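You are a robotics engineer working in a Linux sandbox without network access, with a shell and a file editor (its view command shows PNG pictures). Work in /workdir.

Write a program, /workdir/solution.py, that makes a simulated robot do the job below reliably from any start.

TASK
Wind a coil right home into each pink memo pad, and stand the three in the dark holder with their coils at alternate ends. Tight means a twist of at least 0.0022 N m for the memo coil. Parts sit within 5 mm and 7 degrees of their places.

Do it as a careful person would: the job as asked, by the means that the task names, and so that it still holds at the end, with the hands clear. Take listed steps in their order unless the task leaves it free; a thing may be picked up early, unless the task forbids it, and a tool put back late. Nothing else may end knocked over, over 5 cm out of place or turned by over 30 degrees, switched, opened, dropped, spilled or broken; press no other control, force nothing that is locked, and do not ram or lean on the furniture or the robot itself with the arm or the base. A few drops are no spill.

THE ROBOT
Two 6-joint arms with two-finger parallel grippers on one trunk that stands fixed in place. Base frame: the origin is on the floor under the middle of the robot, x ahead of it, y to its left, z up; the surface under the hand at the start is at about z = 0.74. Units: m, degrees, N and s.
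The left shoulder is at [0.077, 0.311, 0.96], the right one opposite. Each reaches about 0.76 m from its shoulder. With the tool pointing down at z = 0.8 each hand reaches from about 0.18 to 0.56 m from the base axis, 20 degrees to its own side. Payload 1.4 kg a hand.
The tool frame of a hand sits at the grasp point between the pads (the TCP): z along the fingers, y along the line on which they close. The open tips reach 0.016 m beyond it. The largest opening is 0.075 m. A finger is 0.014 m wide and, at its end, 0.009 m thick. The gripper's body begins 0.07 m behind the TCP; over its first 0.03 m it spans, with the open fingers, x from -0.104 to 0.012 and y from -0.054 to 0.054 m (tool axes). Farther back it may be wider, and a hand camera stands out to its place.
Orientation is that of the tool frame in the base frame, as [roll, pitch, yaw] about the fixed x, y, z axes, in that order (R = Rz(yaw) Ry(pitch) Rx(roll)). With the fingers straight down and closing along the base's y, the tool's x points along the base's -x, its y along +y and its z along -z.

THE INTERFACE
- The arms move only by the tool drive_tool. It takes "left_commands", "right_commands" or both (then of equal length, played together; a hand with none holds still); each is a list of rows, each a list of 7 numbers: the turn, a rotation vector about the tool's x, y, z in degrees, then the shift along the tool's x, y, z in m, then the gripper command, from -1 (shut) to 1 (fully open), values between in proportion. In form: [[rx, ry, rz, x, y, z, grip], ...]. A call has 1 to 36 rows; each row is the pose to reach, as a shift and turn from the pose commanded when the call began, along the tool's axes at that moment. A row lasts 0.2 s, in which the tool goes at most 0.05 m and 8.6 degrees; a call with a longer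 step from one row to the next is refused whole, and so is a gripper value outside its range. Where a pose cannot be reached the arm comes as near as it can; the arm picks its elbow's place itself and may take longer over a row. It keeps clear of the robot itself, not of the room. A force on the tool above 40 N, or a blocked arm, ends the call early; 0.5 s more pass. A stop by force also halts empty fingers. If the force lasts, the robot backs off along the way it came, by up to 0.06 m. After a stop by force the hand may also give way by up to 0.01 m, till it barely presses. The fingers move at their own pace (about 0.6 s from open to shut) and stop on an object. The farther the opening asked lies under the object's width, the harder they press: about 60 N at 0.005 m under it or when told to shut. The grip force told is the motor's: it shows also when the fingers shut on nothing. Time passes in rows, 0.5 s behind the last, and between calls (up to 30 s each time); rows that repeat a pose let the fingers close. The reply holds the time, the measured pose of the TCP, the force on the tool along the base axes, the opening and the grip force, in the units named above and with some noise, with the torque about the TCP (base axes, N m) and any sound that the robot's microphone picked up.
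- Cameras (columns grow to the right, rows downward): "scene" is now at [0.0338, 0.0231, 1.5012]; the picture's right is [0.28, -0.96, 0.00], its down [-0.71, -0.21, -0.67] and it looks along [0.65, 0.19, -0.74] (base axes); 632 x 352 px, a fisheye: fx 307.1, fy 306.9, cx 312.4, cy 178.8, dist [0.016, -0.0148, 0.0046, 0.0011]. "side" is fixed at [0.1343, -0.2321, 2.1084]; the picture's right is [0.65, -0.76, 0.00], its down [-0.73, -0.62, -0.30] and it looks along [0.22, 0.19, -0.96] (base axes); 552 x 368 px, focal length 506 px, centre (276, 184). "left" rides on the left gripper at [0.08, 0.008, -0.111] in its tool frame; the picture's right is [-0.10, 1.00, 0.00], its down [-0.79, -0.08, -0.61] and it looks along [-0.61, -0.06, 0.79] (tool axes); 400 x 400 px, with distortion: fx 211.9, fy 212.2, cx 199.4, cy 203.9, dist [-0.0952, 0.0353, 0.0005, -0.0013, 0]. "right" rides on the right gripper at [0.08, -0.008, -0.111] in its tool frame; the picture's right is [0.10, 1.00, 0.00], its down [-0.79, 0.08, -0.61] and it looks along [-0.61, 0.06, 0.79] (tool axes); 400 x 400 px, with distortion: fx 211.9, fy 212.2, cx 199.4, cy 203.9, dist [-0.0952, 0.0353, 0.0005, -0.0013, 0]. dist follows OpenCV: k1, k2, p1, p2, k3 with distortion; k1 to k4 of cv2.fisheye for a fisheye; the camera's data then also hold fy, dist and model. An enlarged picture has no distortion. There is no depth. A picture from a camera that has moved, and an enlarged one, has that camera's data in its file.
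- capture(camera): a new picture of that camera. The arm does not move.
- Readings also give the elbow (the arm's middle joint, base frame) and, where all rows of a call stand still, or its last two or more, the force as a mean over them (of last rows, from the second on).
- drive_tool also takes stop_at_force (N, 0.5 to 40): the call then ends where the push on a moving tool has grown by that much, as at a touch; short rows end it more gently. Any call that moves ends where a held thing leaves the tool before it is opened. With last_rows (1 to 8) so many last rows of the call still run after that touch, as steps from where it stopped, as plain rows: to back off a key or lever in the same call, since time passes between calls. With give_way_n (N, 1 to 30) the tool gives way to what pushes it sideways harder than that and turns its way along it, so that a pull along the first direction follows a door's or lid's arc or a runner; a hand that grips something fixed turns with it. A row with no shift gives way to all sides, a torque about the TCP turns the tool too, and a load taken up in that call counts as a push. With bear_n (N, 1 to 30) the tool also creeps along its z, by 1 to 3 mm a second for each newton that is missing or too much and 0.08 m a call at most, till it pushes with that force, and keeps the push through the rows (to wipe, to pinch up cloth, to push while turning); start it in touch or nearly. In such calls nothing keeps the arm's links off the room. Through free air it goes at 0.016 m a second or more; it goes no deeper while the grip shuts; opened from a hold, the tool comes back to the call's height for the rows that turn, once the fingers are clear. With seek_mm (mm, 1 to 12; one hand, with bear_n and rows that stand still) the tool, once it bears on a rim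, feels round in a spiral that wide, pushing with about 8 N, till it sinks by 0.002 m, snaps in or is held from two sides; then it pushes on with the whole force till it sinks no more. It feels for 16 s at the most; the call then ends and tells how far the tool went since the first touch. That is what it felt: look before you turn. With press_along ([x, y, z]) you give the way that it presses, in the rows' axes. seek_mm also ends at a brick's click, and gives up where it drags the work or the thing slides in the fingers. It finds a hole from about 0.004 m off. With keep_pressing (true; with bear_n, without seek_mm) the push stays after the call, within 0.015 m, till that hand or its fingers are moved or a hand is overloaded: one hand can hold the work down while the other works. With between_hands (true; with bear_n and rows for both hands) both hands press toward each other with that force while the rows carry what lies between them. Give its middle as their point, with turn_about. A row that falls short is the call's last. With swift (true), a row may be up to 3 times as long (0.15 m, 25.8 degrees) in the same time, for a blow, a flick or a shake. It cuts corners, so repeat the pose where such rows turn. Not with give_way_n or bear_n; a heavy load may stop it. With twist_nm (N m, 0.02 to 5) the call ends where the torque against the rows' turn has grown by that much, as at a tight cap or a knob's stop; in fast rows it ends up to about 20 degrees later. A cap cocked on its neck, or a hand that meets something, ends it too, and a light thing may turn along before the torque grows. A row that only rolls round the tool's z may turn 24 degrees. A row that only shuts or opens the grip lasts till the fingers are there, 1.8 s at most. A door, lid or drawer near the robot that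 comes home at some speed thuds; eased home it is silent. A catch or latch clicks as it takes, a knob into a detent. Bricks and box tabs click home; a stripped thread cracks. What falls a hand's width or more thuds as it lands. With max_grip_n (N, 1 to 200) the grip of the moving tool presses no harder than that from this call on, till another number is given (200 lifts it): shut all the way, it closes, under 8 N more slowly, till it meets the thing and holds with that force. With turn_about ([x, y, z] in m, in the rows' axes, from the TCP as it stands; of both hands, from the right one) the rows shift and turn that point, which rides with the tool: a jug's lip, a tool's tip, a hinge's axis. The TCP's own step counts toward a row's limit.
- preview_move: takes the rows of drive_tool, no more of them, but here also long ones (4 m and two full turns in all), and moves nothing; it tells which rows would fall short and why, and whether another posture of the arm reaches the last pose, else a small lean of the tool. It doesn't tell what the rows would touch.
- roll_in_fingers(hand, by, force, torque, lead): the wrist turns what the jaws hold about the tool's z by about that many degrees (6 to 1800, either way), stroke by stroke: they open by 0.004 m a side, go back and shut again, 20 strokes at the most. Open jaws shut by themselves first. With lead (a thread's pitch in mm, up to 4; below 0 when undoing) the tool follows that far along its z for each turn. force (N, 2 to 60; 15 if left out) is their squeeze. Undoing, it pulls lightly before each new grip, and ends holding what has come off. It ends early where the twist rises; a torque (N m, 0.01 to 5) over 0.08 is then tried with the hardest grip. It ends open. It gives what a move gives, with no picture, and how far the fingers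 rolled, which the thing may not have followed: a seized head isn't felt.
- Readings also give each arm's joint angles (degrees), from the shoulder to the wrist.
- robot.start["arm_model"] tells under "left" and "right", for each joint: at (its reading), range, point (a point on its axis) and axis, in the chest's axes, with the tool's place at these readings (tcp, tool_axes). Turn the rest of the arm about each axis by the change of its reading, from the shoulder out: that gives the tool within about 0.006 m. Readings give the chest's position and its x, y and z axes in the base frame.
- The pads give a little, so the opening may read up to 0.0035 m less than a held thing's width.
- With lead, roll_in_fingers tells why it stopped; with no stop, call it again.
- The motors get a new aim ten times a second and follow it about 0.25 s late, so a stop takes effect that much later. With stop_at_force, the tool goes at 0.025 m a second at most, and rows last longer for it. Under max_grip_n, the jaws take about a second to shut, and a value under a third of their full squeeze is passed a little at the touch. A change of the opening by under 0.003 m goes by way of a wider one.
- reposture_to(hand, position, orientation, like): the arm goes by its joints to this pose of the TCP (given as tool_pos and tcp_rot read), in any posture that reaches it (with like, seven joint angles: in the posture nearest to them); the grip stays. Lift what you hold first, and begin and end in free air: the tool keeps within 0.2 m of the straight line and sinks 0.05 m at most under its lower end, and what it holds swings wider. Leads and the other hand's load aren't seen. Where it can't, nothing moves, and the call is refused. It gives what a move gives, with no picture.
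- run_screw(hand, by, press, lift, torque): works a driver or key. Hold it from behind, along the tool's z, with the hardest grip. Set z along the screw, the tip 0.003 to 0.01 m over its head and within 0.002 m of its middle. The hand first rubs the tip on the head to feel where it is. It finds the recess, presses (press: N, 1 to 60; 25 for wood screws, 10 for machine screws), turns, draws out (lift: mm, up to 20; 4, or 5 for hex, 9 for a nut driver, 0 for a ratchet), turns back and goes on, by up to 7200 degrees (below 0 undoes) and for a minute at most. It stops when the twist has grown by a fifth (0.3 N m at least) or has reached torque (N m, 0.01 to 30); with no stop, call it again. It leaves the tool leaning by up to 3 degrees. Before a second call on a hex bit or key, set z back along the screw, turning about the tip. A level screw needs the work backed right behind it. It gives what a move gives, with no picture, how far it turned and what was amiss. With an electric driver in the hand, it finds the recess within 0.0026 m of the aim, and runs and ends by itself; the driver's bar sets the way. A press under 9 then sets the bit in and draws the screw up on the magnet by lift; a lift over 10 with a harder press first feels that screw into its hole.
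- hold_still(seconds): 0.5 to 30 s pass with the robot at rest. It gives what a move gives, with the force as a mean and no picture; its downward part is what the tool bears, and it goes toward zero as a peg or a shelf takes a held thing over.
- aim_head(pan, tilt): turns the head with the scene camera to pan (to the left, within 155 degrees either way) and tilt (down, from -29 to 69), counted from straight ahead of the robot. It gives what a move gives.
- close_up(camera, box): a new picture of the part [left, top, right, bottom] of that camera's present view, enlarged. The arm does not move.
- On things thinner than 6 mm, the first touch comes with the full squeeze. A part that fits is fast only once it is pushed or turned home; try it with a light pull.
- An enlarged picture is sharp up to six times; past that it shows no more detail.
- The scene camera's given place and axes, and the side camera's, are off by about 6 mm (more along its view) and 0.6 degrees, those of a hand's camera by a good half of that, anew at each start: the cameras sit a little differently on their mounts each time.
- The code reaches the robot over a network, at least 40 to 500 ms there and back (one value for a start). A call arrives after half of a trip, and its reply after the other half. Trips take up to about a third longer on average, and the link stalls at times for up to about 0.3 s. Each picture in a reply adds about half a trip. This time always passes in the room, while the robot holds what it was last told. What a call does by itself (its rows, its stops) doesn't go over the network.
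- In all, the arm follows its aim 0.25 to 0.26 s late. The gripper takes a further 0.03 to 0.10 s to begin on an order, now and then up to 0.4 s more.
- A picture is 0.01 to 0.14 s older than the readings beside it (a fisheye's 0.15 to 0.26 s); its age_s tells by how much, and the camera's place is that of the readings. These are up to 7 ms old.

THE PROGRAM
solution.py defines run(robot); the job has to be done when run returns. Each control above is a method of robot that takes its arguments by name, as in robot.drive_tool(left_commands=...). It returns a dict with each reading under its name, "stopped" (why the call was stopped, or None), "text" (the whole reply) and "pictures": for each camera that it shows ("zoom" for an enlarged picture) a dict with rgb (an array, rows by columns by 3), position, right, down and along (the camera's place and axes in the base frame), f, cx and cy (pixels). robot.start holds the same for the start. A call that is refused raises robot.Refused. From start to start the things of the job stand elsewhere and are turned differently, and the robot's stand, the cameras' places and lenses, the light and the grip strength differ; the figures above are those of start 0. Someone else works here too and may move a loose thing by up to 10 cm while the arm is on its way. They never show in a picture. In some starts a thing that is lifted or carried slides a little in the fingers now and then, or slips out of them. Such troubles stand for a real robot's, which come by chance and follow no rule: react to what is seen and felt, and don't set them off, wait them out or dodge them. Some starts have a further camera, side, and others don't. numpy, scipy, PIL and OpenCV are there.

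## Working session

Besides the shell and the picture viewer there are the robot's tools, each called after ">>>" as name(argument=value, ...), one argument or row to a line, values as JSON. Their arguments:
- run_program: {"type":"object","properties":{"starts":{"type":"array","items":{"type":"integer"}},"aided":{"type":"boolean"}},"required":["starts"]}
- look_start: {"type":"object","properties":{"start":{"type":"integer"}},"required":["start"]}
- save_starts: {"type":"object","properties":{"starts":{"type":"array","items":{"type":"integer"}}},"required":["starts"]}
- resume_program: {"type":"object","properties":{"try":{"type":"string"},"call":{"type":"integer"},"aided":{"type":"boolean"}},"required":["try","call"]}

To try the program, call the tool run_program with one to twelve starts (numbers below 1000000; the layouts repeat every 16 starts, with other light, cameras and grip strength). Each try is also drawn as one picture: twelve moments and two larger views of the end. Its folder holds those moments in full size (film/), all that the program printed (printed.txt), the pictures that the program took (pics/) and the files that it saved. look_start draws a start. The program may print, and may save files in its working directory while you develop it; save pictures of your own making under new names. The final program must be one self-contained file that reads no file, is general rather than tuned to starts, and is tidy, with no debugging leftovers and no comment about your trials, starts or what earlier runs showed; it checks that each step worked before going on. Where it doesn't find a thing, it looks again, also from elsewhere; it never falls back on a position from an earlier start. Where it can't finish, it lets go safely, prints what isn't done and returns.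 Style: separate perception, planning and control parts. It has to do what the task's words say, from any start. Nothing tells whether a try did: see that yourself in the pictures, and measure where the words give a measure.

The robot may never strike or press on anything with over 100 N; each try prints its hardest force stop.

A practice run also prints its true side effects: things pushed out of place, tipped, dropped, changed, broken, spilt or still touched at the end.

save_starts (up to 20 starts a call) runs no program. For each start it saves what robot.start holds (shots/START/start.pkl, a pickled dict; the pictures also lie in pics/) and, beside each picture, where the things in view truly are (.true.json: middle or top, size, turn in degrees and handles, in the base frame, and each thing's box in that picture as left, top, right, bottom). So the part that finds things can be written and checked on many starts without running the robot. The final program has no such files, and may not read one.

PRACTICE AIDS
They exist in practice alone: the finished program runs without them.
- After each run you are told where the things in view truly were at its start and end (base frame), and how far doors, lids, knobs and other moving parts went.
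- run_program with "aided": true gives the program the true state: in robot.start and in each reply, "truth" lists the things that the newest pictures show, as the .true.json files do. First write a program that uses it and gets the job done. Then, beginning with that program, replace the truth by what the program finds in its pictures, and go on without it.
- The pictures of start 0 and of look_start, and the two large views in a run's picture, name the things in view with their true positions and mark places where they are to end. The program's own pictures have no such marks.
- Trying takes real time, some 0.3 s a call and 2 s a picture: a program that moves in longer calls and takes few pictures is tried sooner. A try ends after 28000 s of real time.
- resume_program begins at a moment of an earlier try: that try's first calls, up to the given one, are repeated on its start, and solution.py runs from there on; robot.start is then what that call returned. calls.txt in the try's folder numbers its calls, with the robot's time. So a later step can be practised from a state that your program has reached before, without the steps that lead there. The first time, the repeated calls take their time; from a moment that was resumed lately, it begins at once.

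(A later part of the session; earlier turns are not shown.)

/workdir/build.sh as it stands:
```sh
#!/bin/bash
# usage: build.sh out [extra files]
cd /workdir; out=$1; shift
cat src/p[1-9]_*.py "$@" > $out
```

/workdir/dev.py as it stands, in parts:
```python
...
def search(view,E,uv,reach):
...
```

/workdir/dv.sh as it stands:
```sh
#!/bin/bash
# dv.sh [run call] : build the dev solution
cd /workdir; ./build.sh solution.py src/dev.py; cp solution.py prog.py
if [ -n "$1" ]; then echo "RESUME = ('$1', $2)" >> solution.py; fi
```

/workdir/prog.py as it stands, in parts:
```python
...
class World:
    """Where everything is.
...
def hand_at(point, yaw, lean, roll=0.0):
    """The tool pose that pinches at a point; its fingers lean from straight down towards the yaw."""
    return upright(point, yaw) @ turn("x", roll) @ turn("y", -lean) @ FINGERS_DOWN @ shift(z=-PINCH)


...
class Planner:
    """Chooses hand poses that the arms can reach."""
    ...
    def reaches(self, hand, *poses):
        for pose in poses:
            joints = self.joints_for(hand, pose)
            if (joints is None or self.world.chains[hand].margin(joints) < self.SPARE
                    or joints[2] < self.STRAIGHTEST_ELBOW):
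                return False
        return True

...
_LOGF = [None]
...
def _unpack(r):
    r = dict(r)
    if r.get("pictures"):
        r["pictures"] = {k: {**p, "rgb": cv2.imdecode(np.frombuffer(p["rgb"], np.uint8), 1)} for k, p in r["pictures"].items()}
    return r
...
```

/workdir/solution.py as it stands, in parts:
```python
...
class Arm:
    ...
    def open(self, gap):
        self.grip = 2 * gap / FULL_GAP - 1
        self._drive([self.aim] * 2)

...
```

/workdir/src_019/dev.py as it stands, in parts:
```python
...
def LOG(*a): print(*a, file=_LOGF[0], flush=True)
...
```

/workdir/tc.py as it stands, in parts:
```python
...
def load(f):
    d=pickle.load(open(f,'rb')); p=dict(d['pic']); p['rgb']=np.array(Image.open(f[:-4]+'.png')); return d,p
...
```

```bash
cd /workdir && cp -r src src_021 && cat > final.sh <<'EOF'
#!/bin/bash
# final.sh out : the tidy build
cd /workdir; out=${1:-solution.py}
cat src/p[1-9]_*.py | grep -v '^ *LOG(' > $out
python3 - $out <<'PY'
import sys, ast, re
src = open(sys.argv[1]).read()
tree = ast.parse(src)
for i, l in enumerate(src.splitlines(), 1):
    if len(l) > 120: print("long", i, len(l))
    if re.search(r'\bLOG\b|\bSTEP\b|open\(["\']|truth', l): print("left", i, l)
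# unused names
defs = []
for n in ast.walk(tree):
    if isinstance(n, (ast.FunctionDef, ast.ClassDef)): defs.append(n.name)
    if isinstance(n, ast.Name) and isinstance(n.ctx, ast.Store): defs.append(n.id)
    if isinstance(n, ast.alias): defs.append((n.asname or n.name).split('.')[0])
for d in sorted(set(defs)):
    if len(re.findall(r'\b' + re.escape(d) + r'\b', src)) < 2 and d not in ("_",): print("unused", d)
for f in ast.walk(tree):
    if isinstance(f, ast.FunctionDef):
        st = {n.id for n in ast.walk(f) if isinstance(n, ast.Name) and isinstance(n.ctx, ast.Store)} | {a.arg for a in f.args.args}
        ld = {n.id for n in ast.walk(f) if isinstance(n, ast.Name) and isinstance(n.ctx, ast.Load)}
        if st - ld - {"_", "self"}: print("unused local", f.name, st - ld - {"_", "self"})
print(len(src.splitlines()), "lines")
PY
EOF
chmod +x final.sh && ./final.sh solution.py && cat src/dev.py src/faults.py
```

```text
1675 lines

# ---- development wrapper ----
import pickle as _pk, time as _time, traceback as _tb, os as _os
np.set_printoptions(precision=2, suppress=True, linewidth=200)
_LOGF = [None]
def LOG(*a): print(*a, file=_LOGF[0], flush=True)
def STEP(a, b):
    d = difference(a, b)
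    return "deg %s mm %s" % (np.degrees(d[:3]), d[3:] * 1e3)
def _pack(r):
    r = dict(r)
    if r.get("pictures"):
        r["pictures"] = {k: {**p, "rgb": cv2.imencode(".png", p["rgb"])[1].tobytes()} for k, p in r["pictures"].items()}
    return r
def _unpack(r):
    r = dict(r)
    if r.get("pictures"):
        r["pictures"] = {k: {**p, "rgb": cv2.imdecode(np.frombuffer(p["rgb"], np.uint8), 1)} for k, p in r["pictures"].items()}
    return r
class EndOfTape(BaseException): pass
class Proxy:
    def __init__(s, robot, tape=None, n=0):
        s._r = robot; s._tape = tape; s._n = n; s._out = []
        s.Refused = robot.Refused if robot else type("Refused", (Exception,), {})
        s.start = _unpack(tape[0][2]) if tape else robot.start
        s._out.append(("start", {}, _pack(s.start))); s._truth = {}
    def __getattr__(s, name):
        def call(**kw):
            i = len(s._out)
            if i <= s._n and i < len(s._tape):
                if s._tape[i][0] != name and name == "drive_tool":
                    LOG("      (replay: extra drive)"); return _unpack([c for c in s._out if c[0] in ("drive_tool", "start")][-1][2])
                while s._tape[i][0] != name:
                    LOG("      (replay: skipped %d %s)" % (i, s._tape[i][0])); s._out.append(s._tape[i]); i += 1
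                    if i >= len(s._tape): raise EndOfTape()
                r = _unpack(s._tape[i][2]); s._out.append(s._tape[i])
            elif s._r is None: raise EndOfTape()
            else:
                r = getattr(s._r, name)(**kw); s._out.append((name, kw, _pack(r)))
            if name in ("capture", "close_up"):
                LOG("      #%d %s %s" % (i, name, kw))
                if name == "close_up" and "truth" in r:
                    LOG("        truth", "; ".join("%s %s y%s t%s f%s" % (t["name"][-4:], t["centre"], t["yaw"], t["tilt"], t["foot_top_z"][0]) for t in r["truth"] if "leaflet" not in t["name"]))
            for k in r:
                if "sound" in k: LOG("      #%d SOUND" % i, r[k])
            return r
        return call
_run = run
def run(robot):
    import copy
    tape = _pk.load(open("/workdir/runs/%s/tape.pkl" % RESUME[0], "rb")) if RESUME else None
    p = Proxy(robot, tape, RESUME[1] if RESUME else 0)
    _LOGF[0] = open("log.txt", "w"); snaps = []
    def wrap(m):
        orig = getattr(Eyes, m)
        def f(self, sight, *a, **k):
            w = self.world
            snaps.append((len(p._out) - 1, m, a, copy.deepcopy(dict(values=w.values, covariance=w.covariance, things=w.things, playing=w.playing, arms={h: tuple(x) for h, x in w.arms.items()}))))
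            return orig(self, sight, *a, **k)
        setattr(Eyes, m, f)
    wrap("see_pad"); wrap("see_coil")
    t0 = _time.time()
    try: _run(p)
    except Exception: LOG(_tb.format_exc()); print(_tb.format_exc()[-260:])
    finally:
        _pk.dump(p._out, open("tape.pkl", "wb")); _pk.dump(snaps, open("snaps.pkl", "wb")); print("real %.0f s" % (_time.time() - t0))
RESUME = None

# ---- development only: injected faults ----
FAULTS = ["coil_early", "coil_high", "entry_miss", "entry_beside"]
def _pick():
    for k, f in enumerate(FAULTS):
        try:
            _os.close(_os.open("/tmp/fault_%d" % k, _os.O_CREAT | _os.O_EXCL)); return f
        except FileExistsError: pass
    return "none"
def _drop(arm):
    arm.open(24 * MM); arm.grip = -1.0; arm._drive([arm.aim] * 4)
    raise Trouble("injected drop")
def _once(cls, name, new, nth=0):
    old = getattr(cls, name); n = [0]
    def f(self, *a, **k):
        n[0] += 1
        return new(old, self, *a, **k) if n[0] - 1 == nth else old(self, *a, **k)
    setattr(cls, name, f)
def _inject(f):
    print("FAULT", f)
    if f in ("coil_early", "pad_early", "coil_high"):
        old = Arm.shut_on; done = []
        def shut_on(self, name):
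            old(self, name)
            if not done and name.startswith(f[:3]):
                done.append(1); self.world.put(name, self.hand); self.rise(30 * MM if f == "coil_high" else 12 * MM); _drop(self)
        Arm.shut_on = shut_on
    if f.startswith("moved"):
        d, yaw = {"moved1": ((-0.04, 0.08, 0), 35), "moved2": ((-0.02, -0.09, 0), 70), "moved3": ((0.003, -0.02, 0), 5)}[f]
        def new(old, self, arm, place):
            other = shift(*d) @ place @ turn("z", yaw); grip = inverse(self.pose) @ arm.pose
            if not self.planner.reaches(arm.hand, other @ grip, raised(other @ grip, 0.055)): other = shift(*(np.array(d) * (1, -1, 1))) @ place @ turn("z", yaw)
            old(self, arm, other); print("moved to", other[:3, 3], heading(other))
            _once(Placing, "look", lambda o, s, a: s.world.put(s.pad, "table", place))
        _once(Placing, "stand_on_cloth", new)
    if f in ("entry_miss", "entry_beside"):
        def new(old, self, strokes):
            keep = Winding.holding_at; d = (0.005, 0, 0) if f == "entry_miss" else (-0.009, 0, 0)
            Winding.holding_at = lambda s, point, yaw: keep(s, point + d, yaw)
            try: old(self, strokes)
            finally: Winding.holding_at = keep
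        _once(Winding, "enter", new)
    if f == "slot_miss":
        def new(old, self, arm, aside):
            old(self, arm, aside); raise Trouble("injected")
        _once(Placing, "line_up", new, 2)
    if f == "give_up":
        def look(self): raise Trouble("injected")
        old = Winding.look_at_thread
        Winding.look_at_thread = lambda self: look(self) if self.coil == "coil 2" else old(self)
    if f == "see_fail":
        old = Arm.look_for; n = [0]
        def look_for(self, name, see):
            n[0] += 1; fails = [0 if self.is_shut else (2, 0, 0, 3, 0, 0, 0, 9, 0, 0, 0)[n[0] % 11]]
            def see2():
                fails[0] -= 1
                return fails[0] < 0 and see()
            return old(self, name, see2)
        Arm.look_for = look_for
    if f == "pad_holder":
        def new(old, self, arm, aside):
            old(self, arm, aside); _drop(arm)
        _once(Placing, "line_up", new)
    if f == "pad_carry":
        def new(old, self, arm, place):
            old(self, arm, place); _drop(arm)
        _once(Placing, "bring_over", new)
    if f == "coil_carry":
        def new(old, self, strokes):
            self.arm.go(shift(y=-0.05) @ self.arm.pose); _drop(self.arm)
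        _once(Winding, "enter", new)
_run_dev = run
def run(robot):
    _inject(FAULT or _pick()); _run_dev(robot)
FAULT = None
```

```bash
cd /workdir && cp solution.py final_v1.py && python3 -c "import ast;ast.parse(open('solution.py').read())" && grep -c LOG solution.py
```

```text
0
```

>>> run_program(
  starts=[48,49,50,51,52,53,54,55,56,57,58,59],
  aided=false,
)

```text
start 48: the program ran to its end; ended at 1317 s after 547 calls; force stops 0; side effects: none; picture: runs/022_start48/film.png
truly, at the start (base frame, m): punched memo pad middle [0.515, -0.025, 0.781], turned 0.0 degrees; punched memo pad middle [0.515, 0.03, 0.781], turned 0.0 degrees; punched memo pad middle [0.515, 0.085, 0.781], turned 0.0 degrees; memo coil middle [0.475, 0.2, 0.79], turned -90.0 degrees; memo coil middle [0.525, 0.2, 0.79], turned -90.0 degrees; memo coil middle [0.575, 0.2, 0.79], turned -90.0 degrees
truly, at the end (base frame, m): punched memo pad middle [0.514, -0.304, 0.781], turned 0.0 degrees; punched memo pad middle [0.516, -0.271, 0.781], turned 180.0 degrees; punched memo pad middle [0.513, -0.237, 0.781], turned 0.0 degrees; memo coil middle [0.47, -0.304, 0.792], turned -90.0 degrees; memo coil middle [0.56, -0.271, 0.792], turned 113.0 degrees; memo coil middle [0.469, -0.237, 0.792], turned -71.0 degrees
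Done: three bound pads stand in the holder.

start 49: the program ran to its end; ended at 1264 s after 520 calls; force stops 0; side effects: none; picture: runs/022_start49/film.png
truly, at the start (base frame, m): punched memo pad middle [0.515, -0.025, 0.781], turned 0.0 degrees; punched memo pad middle [0.515, 0.03, 0.781], turned 0.0 degrees; punched memo pad middle [0.515, 0.085, 0.781], turned 0.0 degrees; memo coil middle [0.475, 0.2, 0.79], turned -90.0 degrees; memo coil middle [0.525, 0.2, 0.79], turned -90.0 degrees; memo coil middle [0.575, 0.2, 0.79], turned -90.0 degrees
truly, at the end (base frame, m): punched memo pad middle [0.514, -0.304, 0.781], turned 0.0 degrees; punched memo pad middle [0.517, -0.271, 0.781], turned 180.0 degrees; punched memo pad middle [0.514, -0.236, 0.781], turned 0.0 degrees; memo coil middle [0.47, -0.304, 0.792], turned -89.0 degrees; memo coil middle [0.561, -0.271, 0.792], turned 110.0 degrees; memo coil middle [0.47, -0.236, 0.792], turned -68.0 degrees
Done: three bound pads stand in the holder.

start 50: the program ran to its end; ended at 1261 s after 523 calls; force stops 0; side effects: none; picture: runs/022_start50/film.png
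truly, at the start (base frame, m): punched memo pad middle [0.515, 0.025, 0.781], turned 0.0 degrees; punched memo pad middle [0.515, 0.08, 0.781], turned 0.0 degrees; punched memo pad middle [0.515, 0.135, 0.781], turned 0.0 degrees; memo coil middle [0.475, 0.25, 0.79], turned -90.0 degrees; memo coil middle [0.525, 0.25, 0.79], turned -90.0 degrees; memo coil middle [0.575, 0.25, 0.79], turned -90.0 degrees
truly, at the end (base frame, m): punched memo pad middle [0.513, -0.254, 0.781], turned 0.0 degrees; punched memo pad middle [0.514, -0.221, 0.781], turned -180.0 degrees; punched memo pad middle [0.514, -0.186, 0.781], turned 0.0 degrees; memo coil middle [0.469, -0.254, 0.792], turned -69.0 degrees; memo coil middle [0.558, -0.221, 0.792], turned 112.0 degrees; memo coil middle [0.47, -0.186, 0.792], turned -50.0 degrees
Done: three bound pads stand in the holder.

start 51: the program ran to its end; ended at 1279 s after 526 calls; force stops 0; side effects: none; picture: runs/022_start51/film.png
truly, at the start (base frame, m): punched memo pad middle [0.515, 0.075, 0.781], turned 0.0 degrees; punched memo pad middle [0.515, 0.13, 0.781], turned 0.0 degrees; punched memo pad middle [0.515, 0.185, 0.781], turned 0.0 degrees; memo coil middle [0.475, 0.3, 0.79], turned -90.0 degrees; memo coil middle [0.525, 0.3, 0.79], turned -90.0 degrees; memo coil middle [0.575, 0.3, 0.79], turned -90.0 degrees
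truly, at the end (base frame, m): punched memo pad middle [0.513, -0.204, 0.781], turned 0.0 degrees; punched memo pad middle [0.517, -0.17, 0.781], turned -180.0 degrees; punched memo pad middle [0.514, -0.136, 0.781], turned 0.0 degrees; memo coil middle [0.469, -0.204, 0.792], turned -70.0 degrees; memo coil middle [0.561, -0.17, 0.792], turned 111.0 degrees; memo coil middle [0.47, -0.136, 0.792], turned -69.0 degrees
Done: three bound pads stand in the holder.

start 52: the program ran to its end; ended at 1356 s after 512 calls; force stops 0; side effects: none; picture: runs/022_start52/film.png
truly, at the start (base frame, m): punched memo pad middle [0.515, 0.025, 0.781], turned 0.0 degrees; punched memo pad middle [0.515, 0.08, 0.781], turned 0.0 degrees; punched memo pad middle [0.515, 0.135, 0.781], turned 0.0 degrees; memo coil middle [0.475, 0.25, 0.79], turned -90.0 degrees; memo coil middle [0.525, 0.25, 0.79], turned -90.0 degrees; memo coil middle [0.575, 0.25, 0.79], turned -90.0 degrees
truly, at the end (base frame, m): punched memo pad middle [0.514, -0.254, 0.781], turned 0.0 degrees; punched memo pad middle [0.516, -0.22, 0.781], turned 180.0 degrees; punched memo pad middle [0.514, -0.187, 0.781], turned 0.0 degrees; memo coil middle [0.47, -0.254, 0.792], turned -69.0 degrees; memo coil middle [0.56, -0.221, 0.792], turned 111.0 degrees; memo coil middle [0.47, -0.186, 0.792], turned -69.0 degrees
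Done: three bound pads stand in the holder.

start 53: the program ran to its end; ended at 1374 s after 561 calls; force stops 0; side effects: none; picture: runs/022_start53/film.png
truly, at the start (base frame, m): punched memo pad middle [0.515, 0.025, 0.781], turned 0.0 degrees; punched memo pad middle [0.515, 0.08, 0.781], turned 0.0 degrees; punched memo pad middle [0.515, 0.135, 0.781], turned 0.0 degrees; memo coil middle [0.475, 0.25, 0.79], turned -90.0 degrees; memo coil middle [0.525, 0.25, 0.79], turned -90.0 degrees; memo coil middle [0.575, 0.25, 0.79], turned -90.0 degrees
truly, at the end (base frame, m): punched memo pad middle [0.513, -0.255, 0.781], turned 0.0 degrees; punched memo pad middle [0.516, -0.22, 0.781], turned -180.0 degrees; punched memo pad middle [0.514, -0.186, 0.781], turned 0.0 degrees; memo coil middle [0.469, -0.254, 0.792], turned -70.0 degrees; memo coil middle [0.56, -0.22, 0.792], turned 111.0 degrees; memo coil middle [0.47, -0.186, 0.792], turned -69.0 degrees
Done: three bound pads stand in the holder.

start 54: the program ran to its end; ended at 1382 s after 539 calls; force stops 0; side effects: none; picture: runs/022_start54/film.png
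truly, at the start (base frame, m): punched memo pad middle [0.515, 0.025, 0.781], turned 0.0 degrees; punched memo pad middle [0.515, 0.08, 0.781], turned 0.0 degrees; punched memo pad middle [0.515, 0.135, 0.781], turned 0.0 degrees; memo coil middle [0.475, 0.25, 0.79], turned -90.0 degrees; memo coil middle [0.525, 0.25, 0.79], turned -90.0 degrees; memo coil middle [0.575, 0.25, 0.79], turned -90.0 degrees
truly, at the end (base frame, m): punched memo pad middle [0.513, -0.254, 0.781], turned 0.0 degrees; punched memo pad middle [0.516, -0.22, 0.781], turned 180.0 degrees; punched memo pad middle [0.513, -0.186, 0.781], turned 0.0 degrees; memo coil middle [0.469, -0.254, 0.792], turned -70.0 degrees; memo coil middle [0.56, -0.221, 0.792], turned 110.0 degrees; memo coil middle [0.469, -0.186, 0.792], turned -31.0 degrees
Done: three bound pads stand in the holder.

start 55: the program ran to its end; ended at 1400 s after 567 calls; force stops 0; side effects: none; picture: runs/022_start55/film.png
truly, at the start (base frame, m): punched memo pad middle [0.515, 0.025, 0.781], turned 0.0 degrees; punched memo pad middle [0.515, 0.08, 0.781], turned 0.0 degrees; punched memo pad middle [0.515, 0.135, 0.781], turned 0.0 degrees; memo coil middle [0.475, 0.25, 0.79], turned -90.0 degrees; memo coil middle [0.525, 0.25, 0.79], turned -90.0 degrees; memo coil middle [0.575, 0.25, 0.79], turned -90.0 degrees
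truly, at the end (base frame, m): punched memo pad middle [0.515, -0.254, 0.781], turned 0.0 degrees; punched memo pad middle [0.515, -0.22, 0.781], turned 180.0 degrees; punched memo pad middle [0.513, -0.186, 0.781], turned 0.0 degrees; memo coil middle [0.471, -0.254, 0.792], turned -65.0 degrees; memo coil middle [0.559, -0.22, 0.792], turned 111.0 degrees; memo coil middle [0.469, -0.186, 0.792], turned -70.0 degrees
Done: three bound pads stand in the holder.

start 56: the program ran to its end; ended at 1257 s after 521 calls; force stops 0; side effects: none; picture: runs/022_start56/film.png
truly, at the start (base frame, m): punched memo pad middle [0.515, 0.025, 0.781], turned 0.0 degrees; punched memo pad middle [0.515, 0.08, 0.781], turned 0.0 degrees; punched memo pad middle [0.515, 0.135, 0.781], turned 0.0 degrees; memo coil middle [0.475, 0.25, 0.79], turned -90.0 degrees; memo coil middle [0.525, 0.25, 0.79], turned -90.0 degrees; memo coil middle [0.575, 0.25, 0.79], turned -90.0 degrees
truly, at the end (base frame, m): punched memo pad middle [0.512, -0.254, 0.781], turned 0.0 degrees; punched memo pad middle [0.518, -0.22, 0.781], turned 180.0 degrees; punched memo pad middle [0.513, -0.186, 0.781], turned 0.0 degrees; memo coil middle [0.468, -0.253, 0.792], turned -69.0 degrees; memo coil middle [0.562, -0.221, 0.792], turned 117.0 degrees; memo coil middle [0.469, -0.186, 0.792], turned -70.0 degrees
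Done: three bound pads stand in the holder.

start 57: the program ran to its end; ended at 1325 s after 544 calls; force stops 0; side effects: none; picture: runs/022_start57/film.png
truly, at the start (base frame, m): punched memo pad middle [0.515, 0.025, 0.781], turned 0.0 degrees; punched memo pad middle [0.515, 0.08, 0.781], turned 0.0 degrees; punched memo pad middle [0.515, 0.135, 0.781], turned 0.0 degrees; memo coil middle [0.475, 0.25, 0.79], turned -90.0 degrees; memo coil middle [0.525, 0.25, 0.79], turned -90.0 degrees; memo coil middle [0.575, 0.25, 0.79], turned -90.0 degrees
truly, at the end (base frame, m): punched memo pad middle [0.513, -0.254, 0.781], turned 0.0 degrees; punched memo pad middle [0.514, -0.221, 0.781], turned -180.0 degrees; punched memo pad middle [0.514, -0.186, 0.781], turned 0.0 degrees; memo coil middle [0.469, -0.254, 0.792], turned -69.0 degrees; memo coil middle [0.558, -0.221, 0.792], turned 111.0 degrees; memo coil middle [0.47, -0.186, 0.792], turned -70.0 degrees
Done: three bound pads stand in the holder.

start 58: the program ran to its end; ended at 1316 s after 519 calls; force stops 0; side effects: none; picture: runs/022_start58/film.png
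truly, at the start (base frame, m): punched memo pad middle [0.465, 0.125, 0.781], turned 0.0 degrees; punched memo pad middle [0.465, 0.18, 0.781], turned 0.0 degrees; punched memo pad middle [0.465, 0.235, 0.781], turned 0.0 degrees; memo coil middle [0.425, 0.35, 0.79], turned -90.0 degrees; memo coil middle [0.475, 0.35, 0.79], turned -90.0 degrees; memo coil middle [0.525, 0.35, 0.79], turned -90.0 degrees
truly, at the end (base frame, m): punched memo pad middle [0.464, -0.154, 0.781], turned 0.0 degrees; punched memo pad middle [0.466, -0.12, 0.781], turned -180.0 degrees; punched memo pad middle [0.463, -0.086, 0.781], turned 0.0 degrees; memo coil middle [0.42, -0.154, 0.792], turned -70.0 degrees; memo coil middle [0.51, -0.12, 0.792], turned 114.0 degrees; memo coil middle [0.419, -0.086, 0.792], turned -62.0 degrees
Done: three bound pads stand in the holder.

start 59: the program ran to its end; ended at 1321 s after 529 calls; force stops 0; side effects: none; picture: runs/022_start59/film.png
truly, at the start (base frame, m): punched memo pad middle [0.515, 0.025, 0.781], turned 0.0 degrees; punched memo pad middle [0.515, 0.08, 0.781], turned 0.0 degrees; punched memo pad middle [0.515, 0.135, 0.781], turned 0.0 degrees; memo coil middle [0.475, 0.25, 0.79], turned -90.0 degrees; memo coil middle [0.525, 0.25, 0.79], turned -90.0 degrees; memo coil middle [0.575, 0.25, 0.79], turned -90.0 degrees
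truly, at the end (base frame, m): punched memo pad middle [0.514, -0.254, 0.781], turned 0.0 degrees; punched memo pad middle [0.516, -0.22, 0.781], turned -179.0 degrees; punched memo pad middle [0.514, -0.186, 0.781], turned 0.0 degrees; memo coil middle [0.47, -0.254, 0.792], turned -69.0 degrees; memo coil middle [0.56, -0.22, 0.792], turned 112.0 degrees; memo coil middle [0.47, -0.186, 0.792], turned -70.0 degrees
Done: three bound pads stand in the holder.
```

View /workdir/runs/022_start48/film.png

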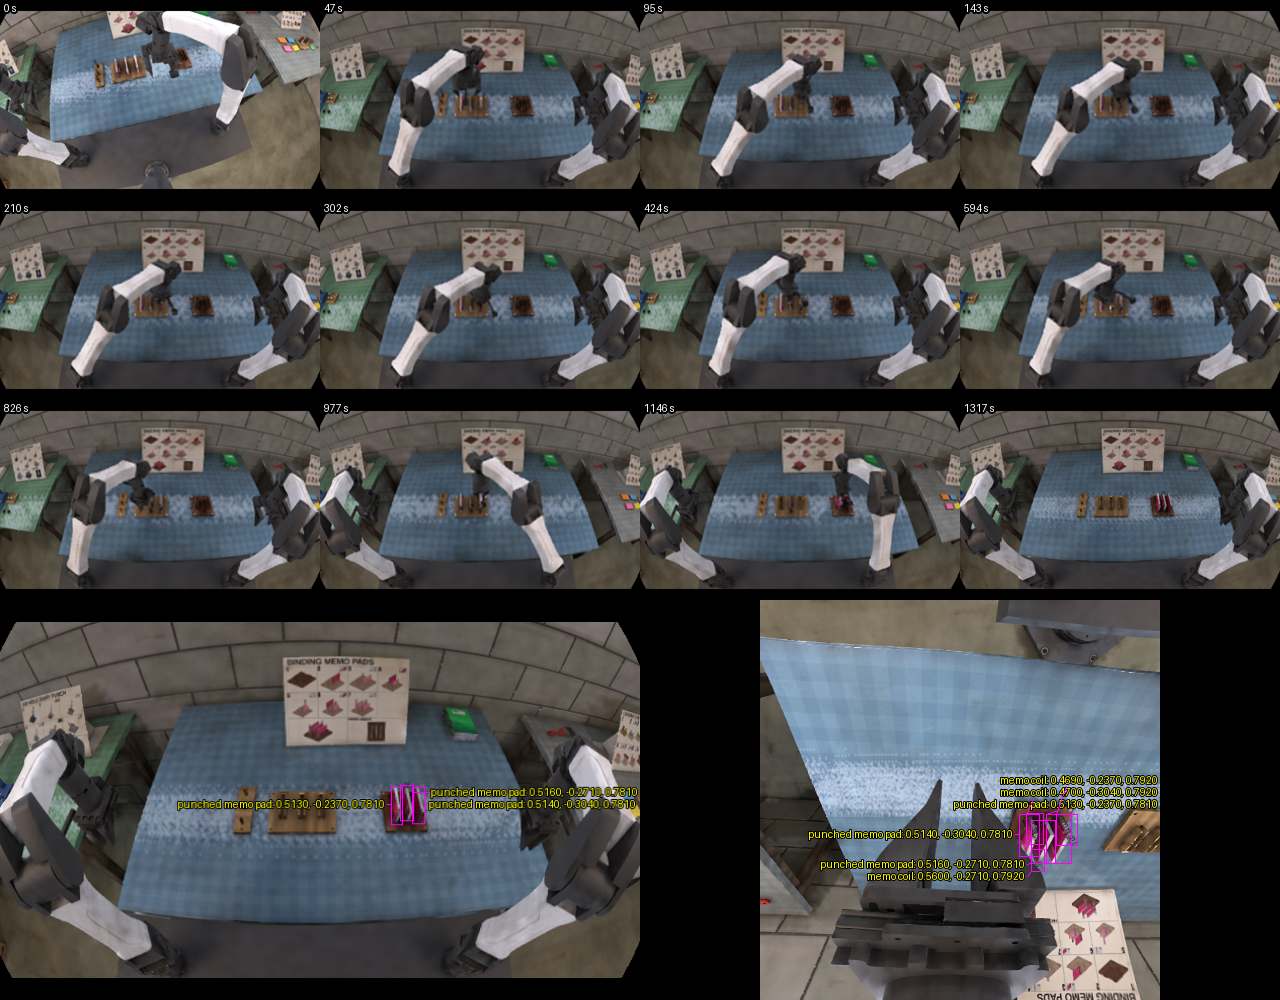

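```bash
cd /workdir && ls runs/022_start48 runs/022_start48/film && cat runs/022_start48/printed.txt | head -20 && ls runs/022_start48/pics | tail -6
```

```text
runs/022_start48:
calls.txt
film
film.png
pics
printed.txt
solution.py

runs/022_start48/film:
00_0s.png
01_47s.png
02_95s.png
03_143s.png
04_210s.png
05_302s.png
06_424s.png
07_594s.png
08_826s.png
09_977s.png
10_1146s.png
11_1317s.png
Done: three bound pads stand in the holder.
596_zoom.json
596_zoom.png
599_right.json
599_right.png
600_zoom.json
600_zoom.png
```

```bash
cd /workdir && ./dv.sh && cp final_v1.py solution.py && cat > reach2.py <<'EOF'
import pickle, numpy as np
from prog import *
import prog
prog._LOGF[0] = open('/dev/null','w')
tape = pickle.load(open('runs/021_start36/tape.pkl','rb'))
st = prog._unpack(tape[0][2])
w = World(st); pl = Planner(w)
print(np.degrees(w.chains['left'].limits).round(), np.degrees(w.chains['right'].limits).round())
for hand, xy in (("left",(0.35,0.1)),("right",(0.35,-0.05)),("right",(0.35,-0.2)),("left",(0.5,0.17)),("left",(0.35,0.25))):
    print(hand, xy)
    for lean, z in ((60,0.81),(50,0.81),(40,0.75),(20,0.75),(0,0.75),(-15,0.75),(-30,0.75),(-50,0.81),(-60,0.81)):
        print("%4d"%lean, "".join("#" if pl.reaches(hand, hand_at((*xy,z), yaw, lean)) else "." for yaw in range(-180,181,10)))
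print("     "+"".join("|" if y%90==0 else " " for y in range(-180,181,10)))
EOF
python3 reach2.py; tail -30 runs/021_start36/log.txt | cut -c1-230; cat rp.py
```

```text
[[-148.  173.]
 [ -88.  118.]
 [   2.  175.]
 [ -88.   88.]
 [   2.  178.]
 [-118.  118.]] [[-148.  173.]
 [ -88.  118.]
 [   2.  175.]
 [ -88.   88.]
 [   2.  178.]
 [-118.  118.]]
left (0.35, 0.1)
  60 .......################..............
  50 ......##################.............
  40 .....####################............
  20 ....######################...........
   0 ...########################..........
 -15 ..##########################.........
 -30 ..###########....###########.........
 -50 ..######..............######.........
 -60 ..#####................#####.........
right (0.35, -0.05)
  60 ..............#################......
  50 ..............##################.....
  40 .............###################.....
  20 ............######################...
   0 ...........########################..
 -15 ..........#########################..
 -30 ..........########.........########..
 -50 ..........#####...............######.
 -60 ..........####.................####..
right (0.35, -0.2)
  60 .............######...######.........
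  50 ............#################........
  40 ...........###################.......
  20 .........######################......
   0 ........#########################....
 -15 ........#########################....
 -30 .......###########################...
 -50 .......#######............########...
 -60 .......######...............######...
left (0.5, 0.17)
  60 ........##################...........
  50 ........##################...........
  40 .......####################..........
  20 ......######################.........
   0 .....########################........
 -15 .....######...........#######........
 -30 ....######..............#####........
 -50 ....####..................###........
 -60 ....####..................###........
left (0.35, 0.25)
  60 ..........#####.....#####............
  50 .........#################...........
  40 ........###################..........
  20 .......#####################.........
   0 .....#########################.......
 -15 .....#########################.......
 -30 ....###########################......
 -50 ....########...........########......
 -60 ....######...............######......
     |        |        |        |        |
      fit [3 0 0] [107  79  13] deg [  0.06  -0.06 -15.67] mm [-7.53  2.43 -0.12]
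      fit [0 3 0] [108  95   0] deg [-0.01 -0.01 -2.39] mm [15.08  0.72 -0.01]
      fit [2 0 0] [96 72  8] deg [-0.03 -0.01 -5.66] mm [-18.61   7.35   0.1 ]
      drive right 9 deg [-0.    0.03  0.21] mm [-0.43 -0.73 -0.44] [ 1.1  0.7 -0.1] 0.0279 
      #563 capture {'camera': 'right'}
      #564 close_up {'camera': 'right', 'box': [116, 63, 272, 220]}
        truth  pad [0.515, -0.254, 0.781] y0.0 t0 f0.752;  pad [0.396, -0.027, 0.75] y-91.0 t81 f0.74;  pad [0.513, -0.186, 0.781] y0.0 t0 f0.752; coil [0.471, -0.254, 0.792] y-70.0 t0 f0.754; coil [0.408, 0.016, 0.753] y-113.0 t8
   observe right 292 347 deg [ 0.04  0.08 -0.11] mm [-0.34  0.34 -0.05]
      fit [4 0 0] [96 84  0] deg [-0.    0.01  0.31] mm [ 1.8  -4.45 -0.15]
      fit [3 0 0] [104  90   0] deg [ 0.24 -0.   -2.46] mm [ 5.18 -8.91 -0.24]
      fit [2 0 0] [101  85   0] deg [ 0.02 -0.    1.67] mm [-3.63 -3.61 -0.01]
      fit [4 0 0] [104  90   0] deg [ 0.1   0.   -5.07] mm [  9.1  -10.33  -0.41]
      fit [3 0 0] [93 80  0] deg [ 0.3   0.01 -5.13] mm [-15.65  -5.23   0.2 ]
      fit [1 0 0] [93 78  0] deg [ 0.05 -0.01  2.87] mm [13.57 -5.47 -0.  ]
      fit [3 0 0] [92 76  0] deg [ 0.38  0.01 -8.01] mm [-18.65  -6.87  -0.06]
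      drive right 14 deg [-0.19  0.02  0.05] mm [ 1.   -0.06  0.25] [-0.5 -0.1 -0.1] 0.0279 
      #566 capture {'camera': 'right'}
      #567 close_up {'camera': 'right', 'box': [125, 79, 261, 215]}
        truth  pad [0.515, -0.254, 0.781] y0.0 t0 f0.752;  pad [0.396, -0.027, 0.75] y-91.0 t81 f0.74;  pad [0.513, -0.186, 0.781] y0.0 t0 f0.752; coil [0.471, -0.254, 0.792] y-70.0 t0 f0.754; coil [0.408, 0.016, 0.753] y-113.0 t8
   observe right 127 163 deg [-0.07 -0.08  0.17] mm [0.25 0.25 0.51]
      fit [1 1 0] [98 58  0] deg [-0.05  0.   -0.67] mm [0.04 0.6  0.12]
      fit [1 2 0] [102  58   0] deg [-0.06  0.01  2.28] mm [ 3.03  4.13 -0.13]
      fit [0 2 0] [90 58  0] deg [-0.05  0.    0.53] mm [-2.92  3.28 -0.11]
      fit [0 2 0] [102  58   0] deg [-0.04  0.    0.1 ] mm [ 9.03  3.12 -0.11]
      fit [0 2 0] [111  58   0] deg [-0.05  0.01  0.76] mm [-8.93  3.27 -0.11]
      fit [0 1 0] [88 55  0] deg [-0.01 -0.   -0.21] mm [15.    0.47 -0.02]
      fit [0 2 0] [112  64   0] deg [-0.04  0.01  1.02] mm [-14.94   3.24  -0.11]
      drive right 8 deg [ 0.08  0.09 -0.16] mm [-1.26 -0.66 -1.2 ] [ 0.4  0.3 -0.4] 0.0279 
      drive left 4 deg [-0.09 -0.06 -0.09] mm [-0.42  0.81 -0.38] [0.43 0.31 0.2 ] 0.0225 
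      drive right 18 deg [-0.06 -0.05  0.11] mm [ 0.67 -2.75 -1.09] [-0.68  0.1  -0.46] 0.0279 
"""offline replay of a run's tape through the present program"""
import sys,pickle,io,contextlib
import prog
from prog import *
from PIL import Image
def tape(run): return pickle.load(open(f'/workdir/runs/{run}/tape.pkl','rb'))
def pic(t,i):
    r=prog._unpack(t[i][2]); return list(r['pictures'].values())[0]
def sheet(t,idx,out='/tmp/m1.png',cols=4,size=500):
    ims=[]
    for i in idx:
        im=pic(t,i)['rgb']; h,w=im.shape[:2]; s=size/max(h,w)
        a=np.zeros((size,size,3),np.uint8); b=cv2.resize(im,(int(w*s),int(h*s)),interpolation=cv2.INTER_CUBIC); a[:b.shape[0],:b.shape[1]]=b
        cv2.putText(a,str(i),(5,18),0,.6,(255,255,0),2); ims.append(a)
    while len(ims)%cols: ims.append(ims[0]*0)
    Image.fromarray(np.vstack([np.hstack(ims[k:k+cols]) for k in range(0,len(ims),cols)])).save(out)
def replay(run,n=10**6,quiet=False):
    t=tape(run); p=Proxy(None,t,n); j=Job(p)
    try:
        with contextlib.redirect_stdout(io.StringIO() if quiet else sys.stdout): j.run()
    except EndOfTape: pass
    return j
def main():
    t=tape(sys.argv[1])
    if len(sys.argv)>2: sheet(t,[int(a) for a in sys.argv[2:]])
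    else: print([(i,c[0][:3]) for i,c in enumerate(t) if c[0] in('capture','close_up')])
def snaps(run):
    """yields (index, method, args, eyes, sight)"""
    t=tape(run); start=prog._unpack(t[0][2])
    for i,m,a,st in pickle.load(open(f'/workdir/runs/{run}/snaps.pkl','rb')):
        def make(i=i,st=st):
            import copy
            w=World(start); st=copy.deepcopy(st)
            w.values,w.covariance,w.things,w.playing=st['values'],st['covariance'],st['things'],st['playing']
            w.arms={h:ArmState(*x) for h,x in st['arms'].items()}
            k=i
            while t[k][0]!='capture': k-=1
            pose=picture_pose(pic(t,k))
            return Eyes(None,w),Sight(t[k][1]['camera'],pose,[View(pic(t,j),pose) for j in range(k,i+1) if t[j][0] in('capture','close_up')]),t[i][2].get('truth')
        yield i,m,a,make
if __name__=='__main__': main()
```

```bash
cd /workdir && python3 - <<'EOF'
import rp, prog
t = rp.tape('021_start36')
print([(i,c[0][:3],c[1].get('camera')) for i,c in enumerate(t) if i>495 and c[0] in('capture','close_up')][:14])
for i in range(480,530):
    r=t[i][2]
    if t[i][0]=='close_up' and 'truth' in r:
        print(i,[(x['name'][-4:],x['centre'],x['yaw'],x['tilt']) for x in r['truth'] if 'leaflet' not in x['name']])
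print(t[564][2]['truth'][1]); print(t[564][2]['truth'][4])
EOF
sed -n '495,515p' runs/021_start36/calls.txt | cut -c1-100
```

```text
[(497, 'cap', 'right'), (498, 'clo', 'right'), (508, 'cap', 'scene'), (509, 'clo', 'scene'), (513, 'cap', 'right'), (514, 'clo', 'right'), (515, 'cap', 'right'), (516, 'clo', 'right'), (518, 'cap', 'right'), (519, 'clo', 'right'), (521, 'cap', 'right'), (522, 'clo', 'right'), (524, 'cap', 'right'), (525, 'clo', 'right')]
481 [(' pad', [0.515, -0.254, 0.781], 0.0, 0), (' pad', [0.353, 0.025, 0.818], -79.0, 0), (' pad', [0.513, -0.186, 0.781], 0.0, 0), ('coil', [0.471, -0.254, 0.792], -70.0, 0), ('coil', [0.344, 0.068, 0.83], -148.0, 0), ('coil', [0.469, -0.186, 0.792], -70.0, 0)]
493 [(' pad', [0.515, -0.254, 0.781], 0.0, 0), (' pad', [0.35, 0.022, 0.769], -79.0, 0), (' pad', [0.513, -0.186, 0.781], 0.0, 0), ('coil', [0.471, -0.254, 0.792], -70.0, 0), ('coil', [0.342, 0.065, 0.78], -149.0, 0), ('coil', [0.469, -0.186, 0.792], -70.0, 0)]
498 [(' pad', [0.515, -0.254, 0.781], 0.0, 0), (' pad', [0.35, 0.022, 0.769], -79.0, 0), (' pad', [0.513, -0.186, 0.781], 0.0, 0), ('coil', [0.471, -0.254, 0.792], -70.0, 0), ('coil', [0.342, 0.065, 0.78], -149.0, 0), ('coil', [0.469, -0.186, 0.792], -70.0, 0)]
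509 [(' pad', [0.515, -0.254, 0.781], 0.0, 0), (' pad', [0.396, -0.027, 0.75], -91.0, 81), (' pad', [0.513, -0.186, 0.781], 0.0, 0), ('coil', [0.471, -0.254, 0.792], -70.0, 0), ('coil', [0.408, 0.016, 0.753], -113.0, 81), ('coil', [0.469, -0.186, 0.792], -70.0, 0)]
514 [(' pad', [0.515, -0.254, 0.781], 0.0, 0), (' pad', [0.396, -0.027, 0.75], -91.0, 81), (' pad', [0.513, -0.186, 0.781], 0.0, 0), ('coil', [0.471, -0.254, 0.792], -70.0, 0), ('coil', [0.408, 0.016, 0.753], -113.0, 81), ('coil', [0.469, -0.186, 0.792], -70.0, 0)]
516 [(' pad', [0.515, -0.254, 0.781], 0.0, 0), (' pad', [0.396, -0.027, 0.75], -91.0, 81), (' pad', [0.513, -0.186, 0.781], 0.0, 0), ('coil', [0.471, -0.254, 0.792], -70.0, 0), ('coil', [0.408, 0.016, 0.753], -113.0, 81), ('coil', [0.469, -0.186, 0.792], -70.0, 0)]
519 [(' pad', [0.515, -0.254, 0.781], 0.0, 0), (' pad', [0.396, -0.027, 0.75], -91.0, 81), (' pad', [0.513, -0.186, 0.781], 0.0, 0), ('coil', [0.471, -0.254, 0.792], -70.0, 0), ('coil', [0.408, 0.016, 0.753], -113.0, 81), ('coil', [0.469, -0.186, 0.792], -70.0, 0)]
522 [(' pad', [0.515, -0.254, 0.781], 0.0, 0), (' pad', [0.396, -0.027, 0.75], -91.0, 81), (' pad', [0.513, -0.186, 0.781], 0.0, 0), ('coil', [0.471, -0.254, 0.792], -70.0, 0), ('coil', [0.408, 0.016, 0.753], -113.0, 81), ('coil', [0.469, -0.186, 0.792], -70.0, 0)]
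525 [(' pad', [0.515, -0.254, 0.781], 0.0, 0), (' pad', [0.396, -0.027, 0.75], -91.0, 81), (' pad', [0.513, -0.186, 0.781], 0.0, 0), ('coil', [0.471, -0.254, 0.792], -70.0, 0), ('coil', [0.408, 0.016, 0.753], -113.0, 81), ('coil', [0.469, -0.186, 0.792], -70.0, 0)]
{'name': 'punched memo pad', 'centre': [0.396, -0.027, 0.75], 'size': [0.09, 0.008, 0.058], 'yaw': -91.0, 'tilt': 81, 'foot_top_z': [0.74, 0.76]}
{'name': 'memo coil', 'centre': [0.408, 0.016, 0.753], 'size': [0.015, 0.015, 0.076], 'yaw': -113.0, 'tilt': 81, 'foot_top_z': [0.738, 0.769]}
495 1202.1 s drive_tool
496 1207.0 s drive_tool
497 1207.2 s capture
498 1207.3 s close_up
499 1212.0 s drive_tool
500 1213.0 s drive_tool
501 1215.2 s drive_tool
502 1217.9 s drive_tool
503 1220.6 s drive_tool
504 1221.8 s drive_tool
505 1224.0 s drive_tool
506 1225.5 s drive_tool
507 1229.4 s drive_tool
508 1229.5 s capture
509 1229.7 s close_up
510 1231.4 s drive_tool
511 1232.5 s drive_tool
512 1236.6 s drive_tool
513 1236.7 s capture
514 1236.9 s close_up
515 1238.8 s capture
```

```bash
cd /workdir && python3 rp.py 021_start36 509 513 514 519
```

```text
(no output)
```

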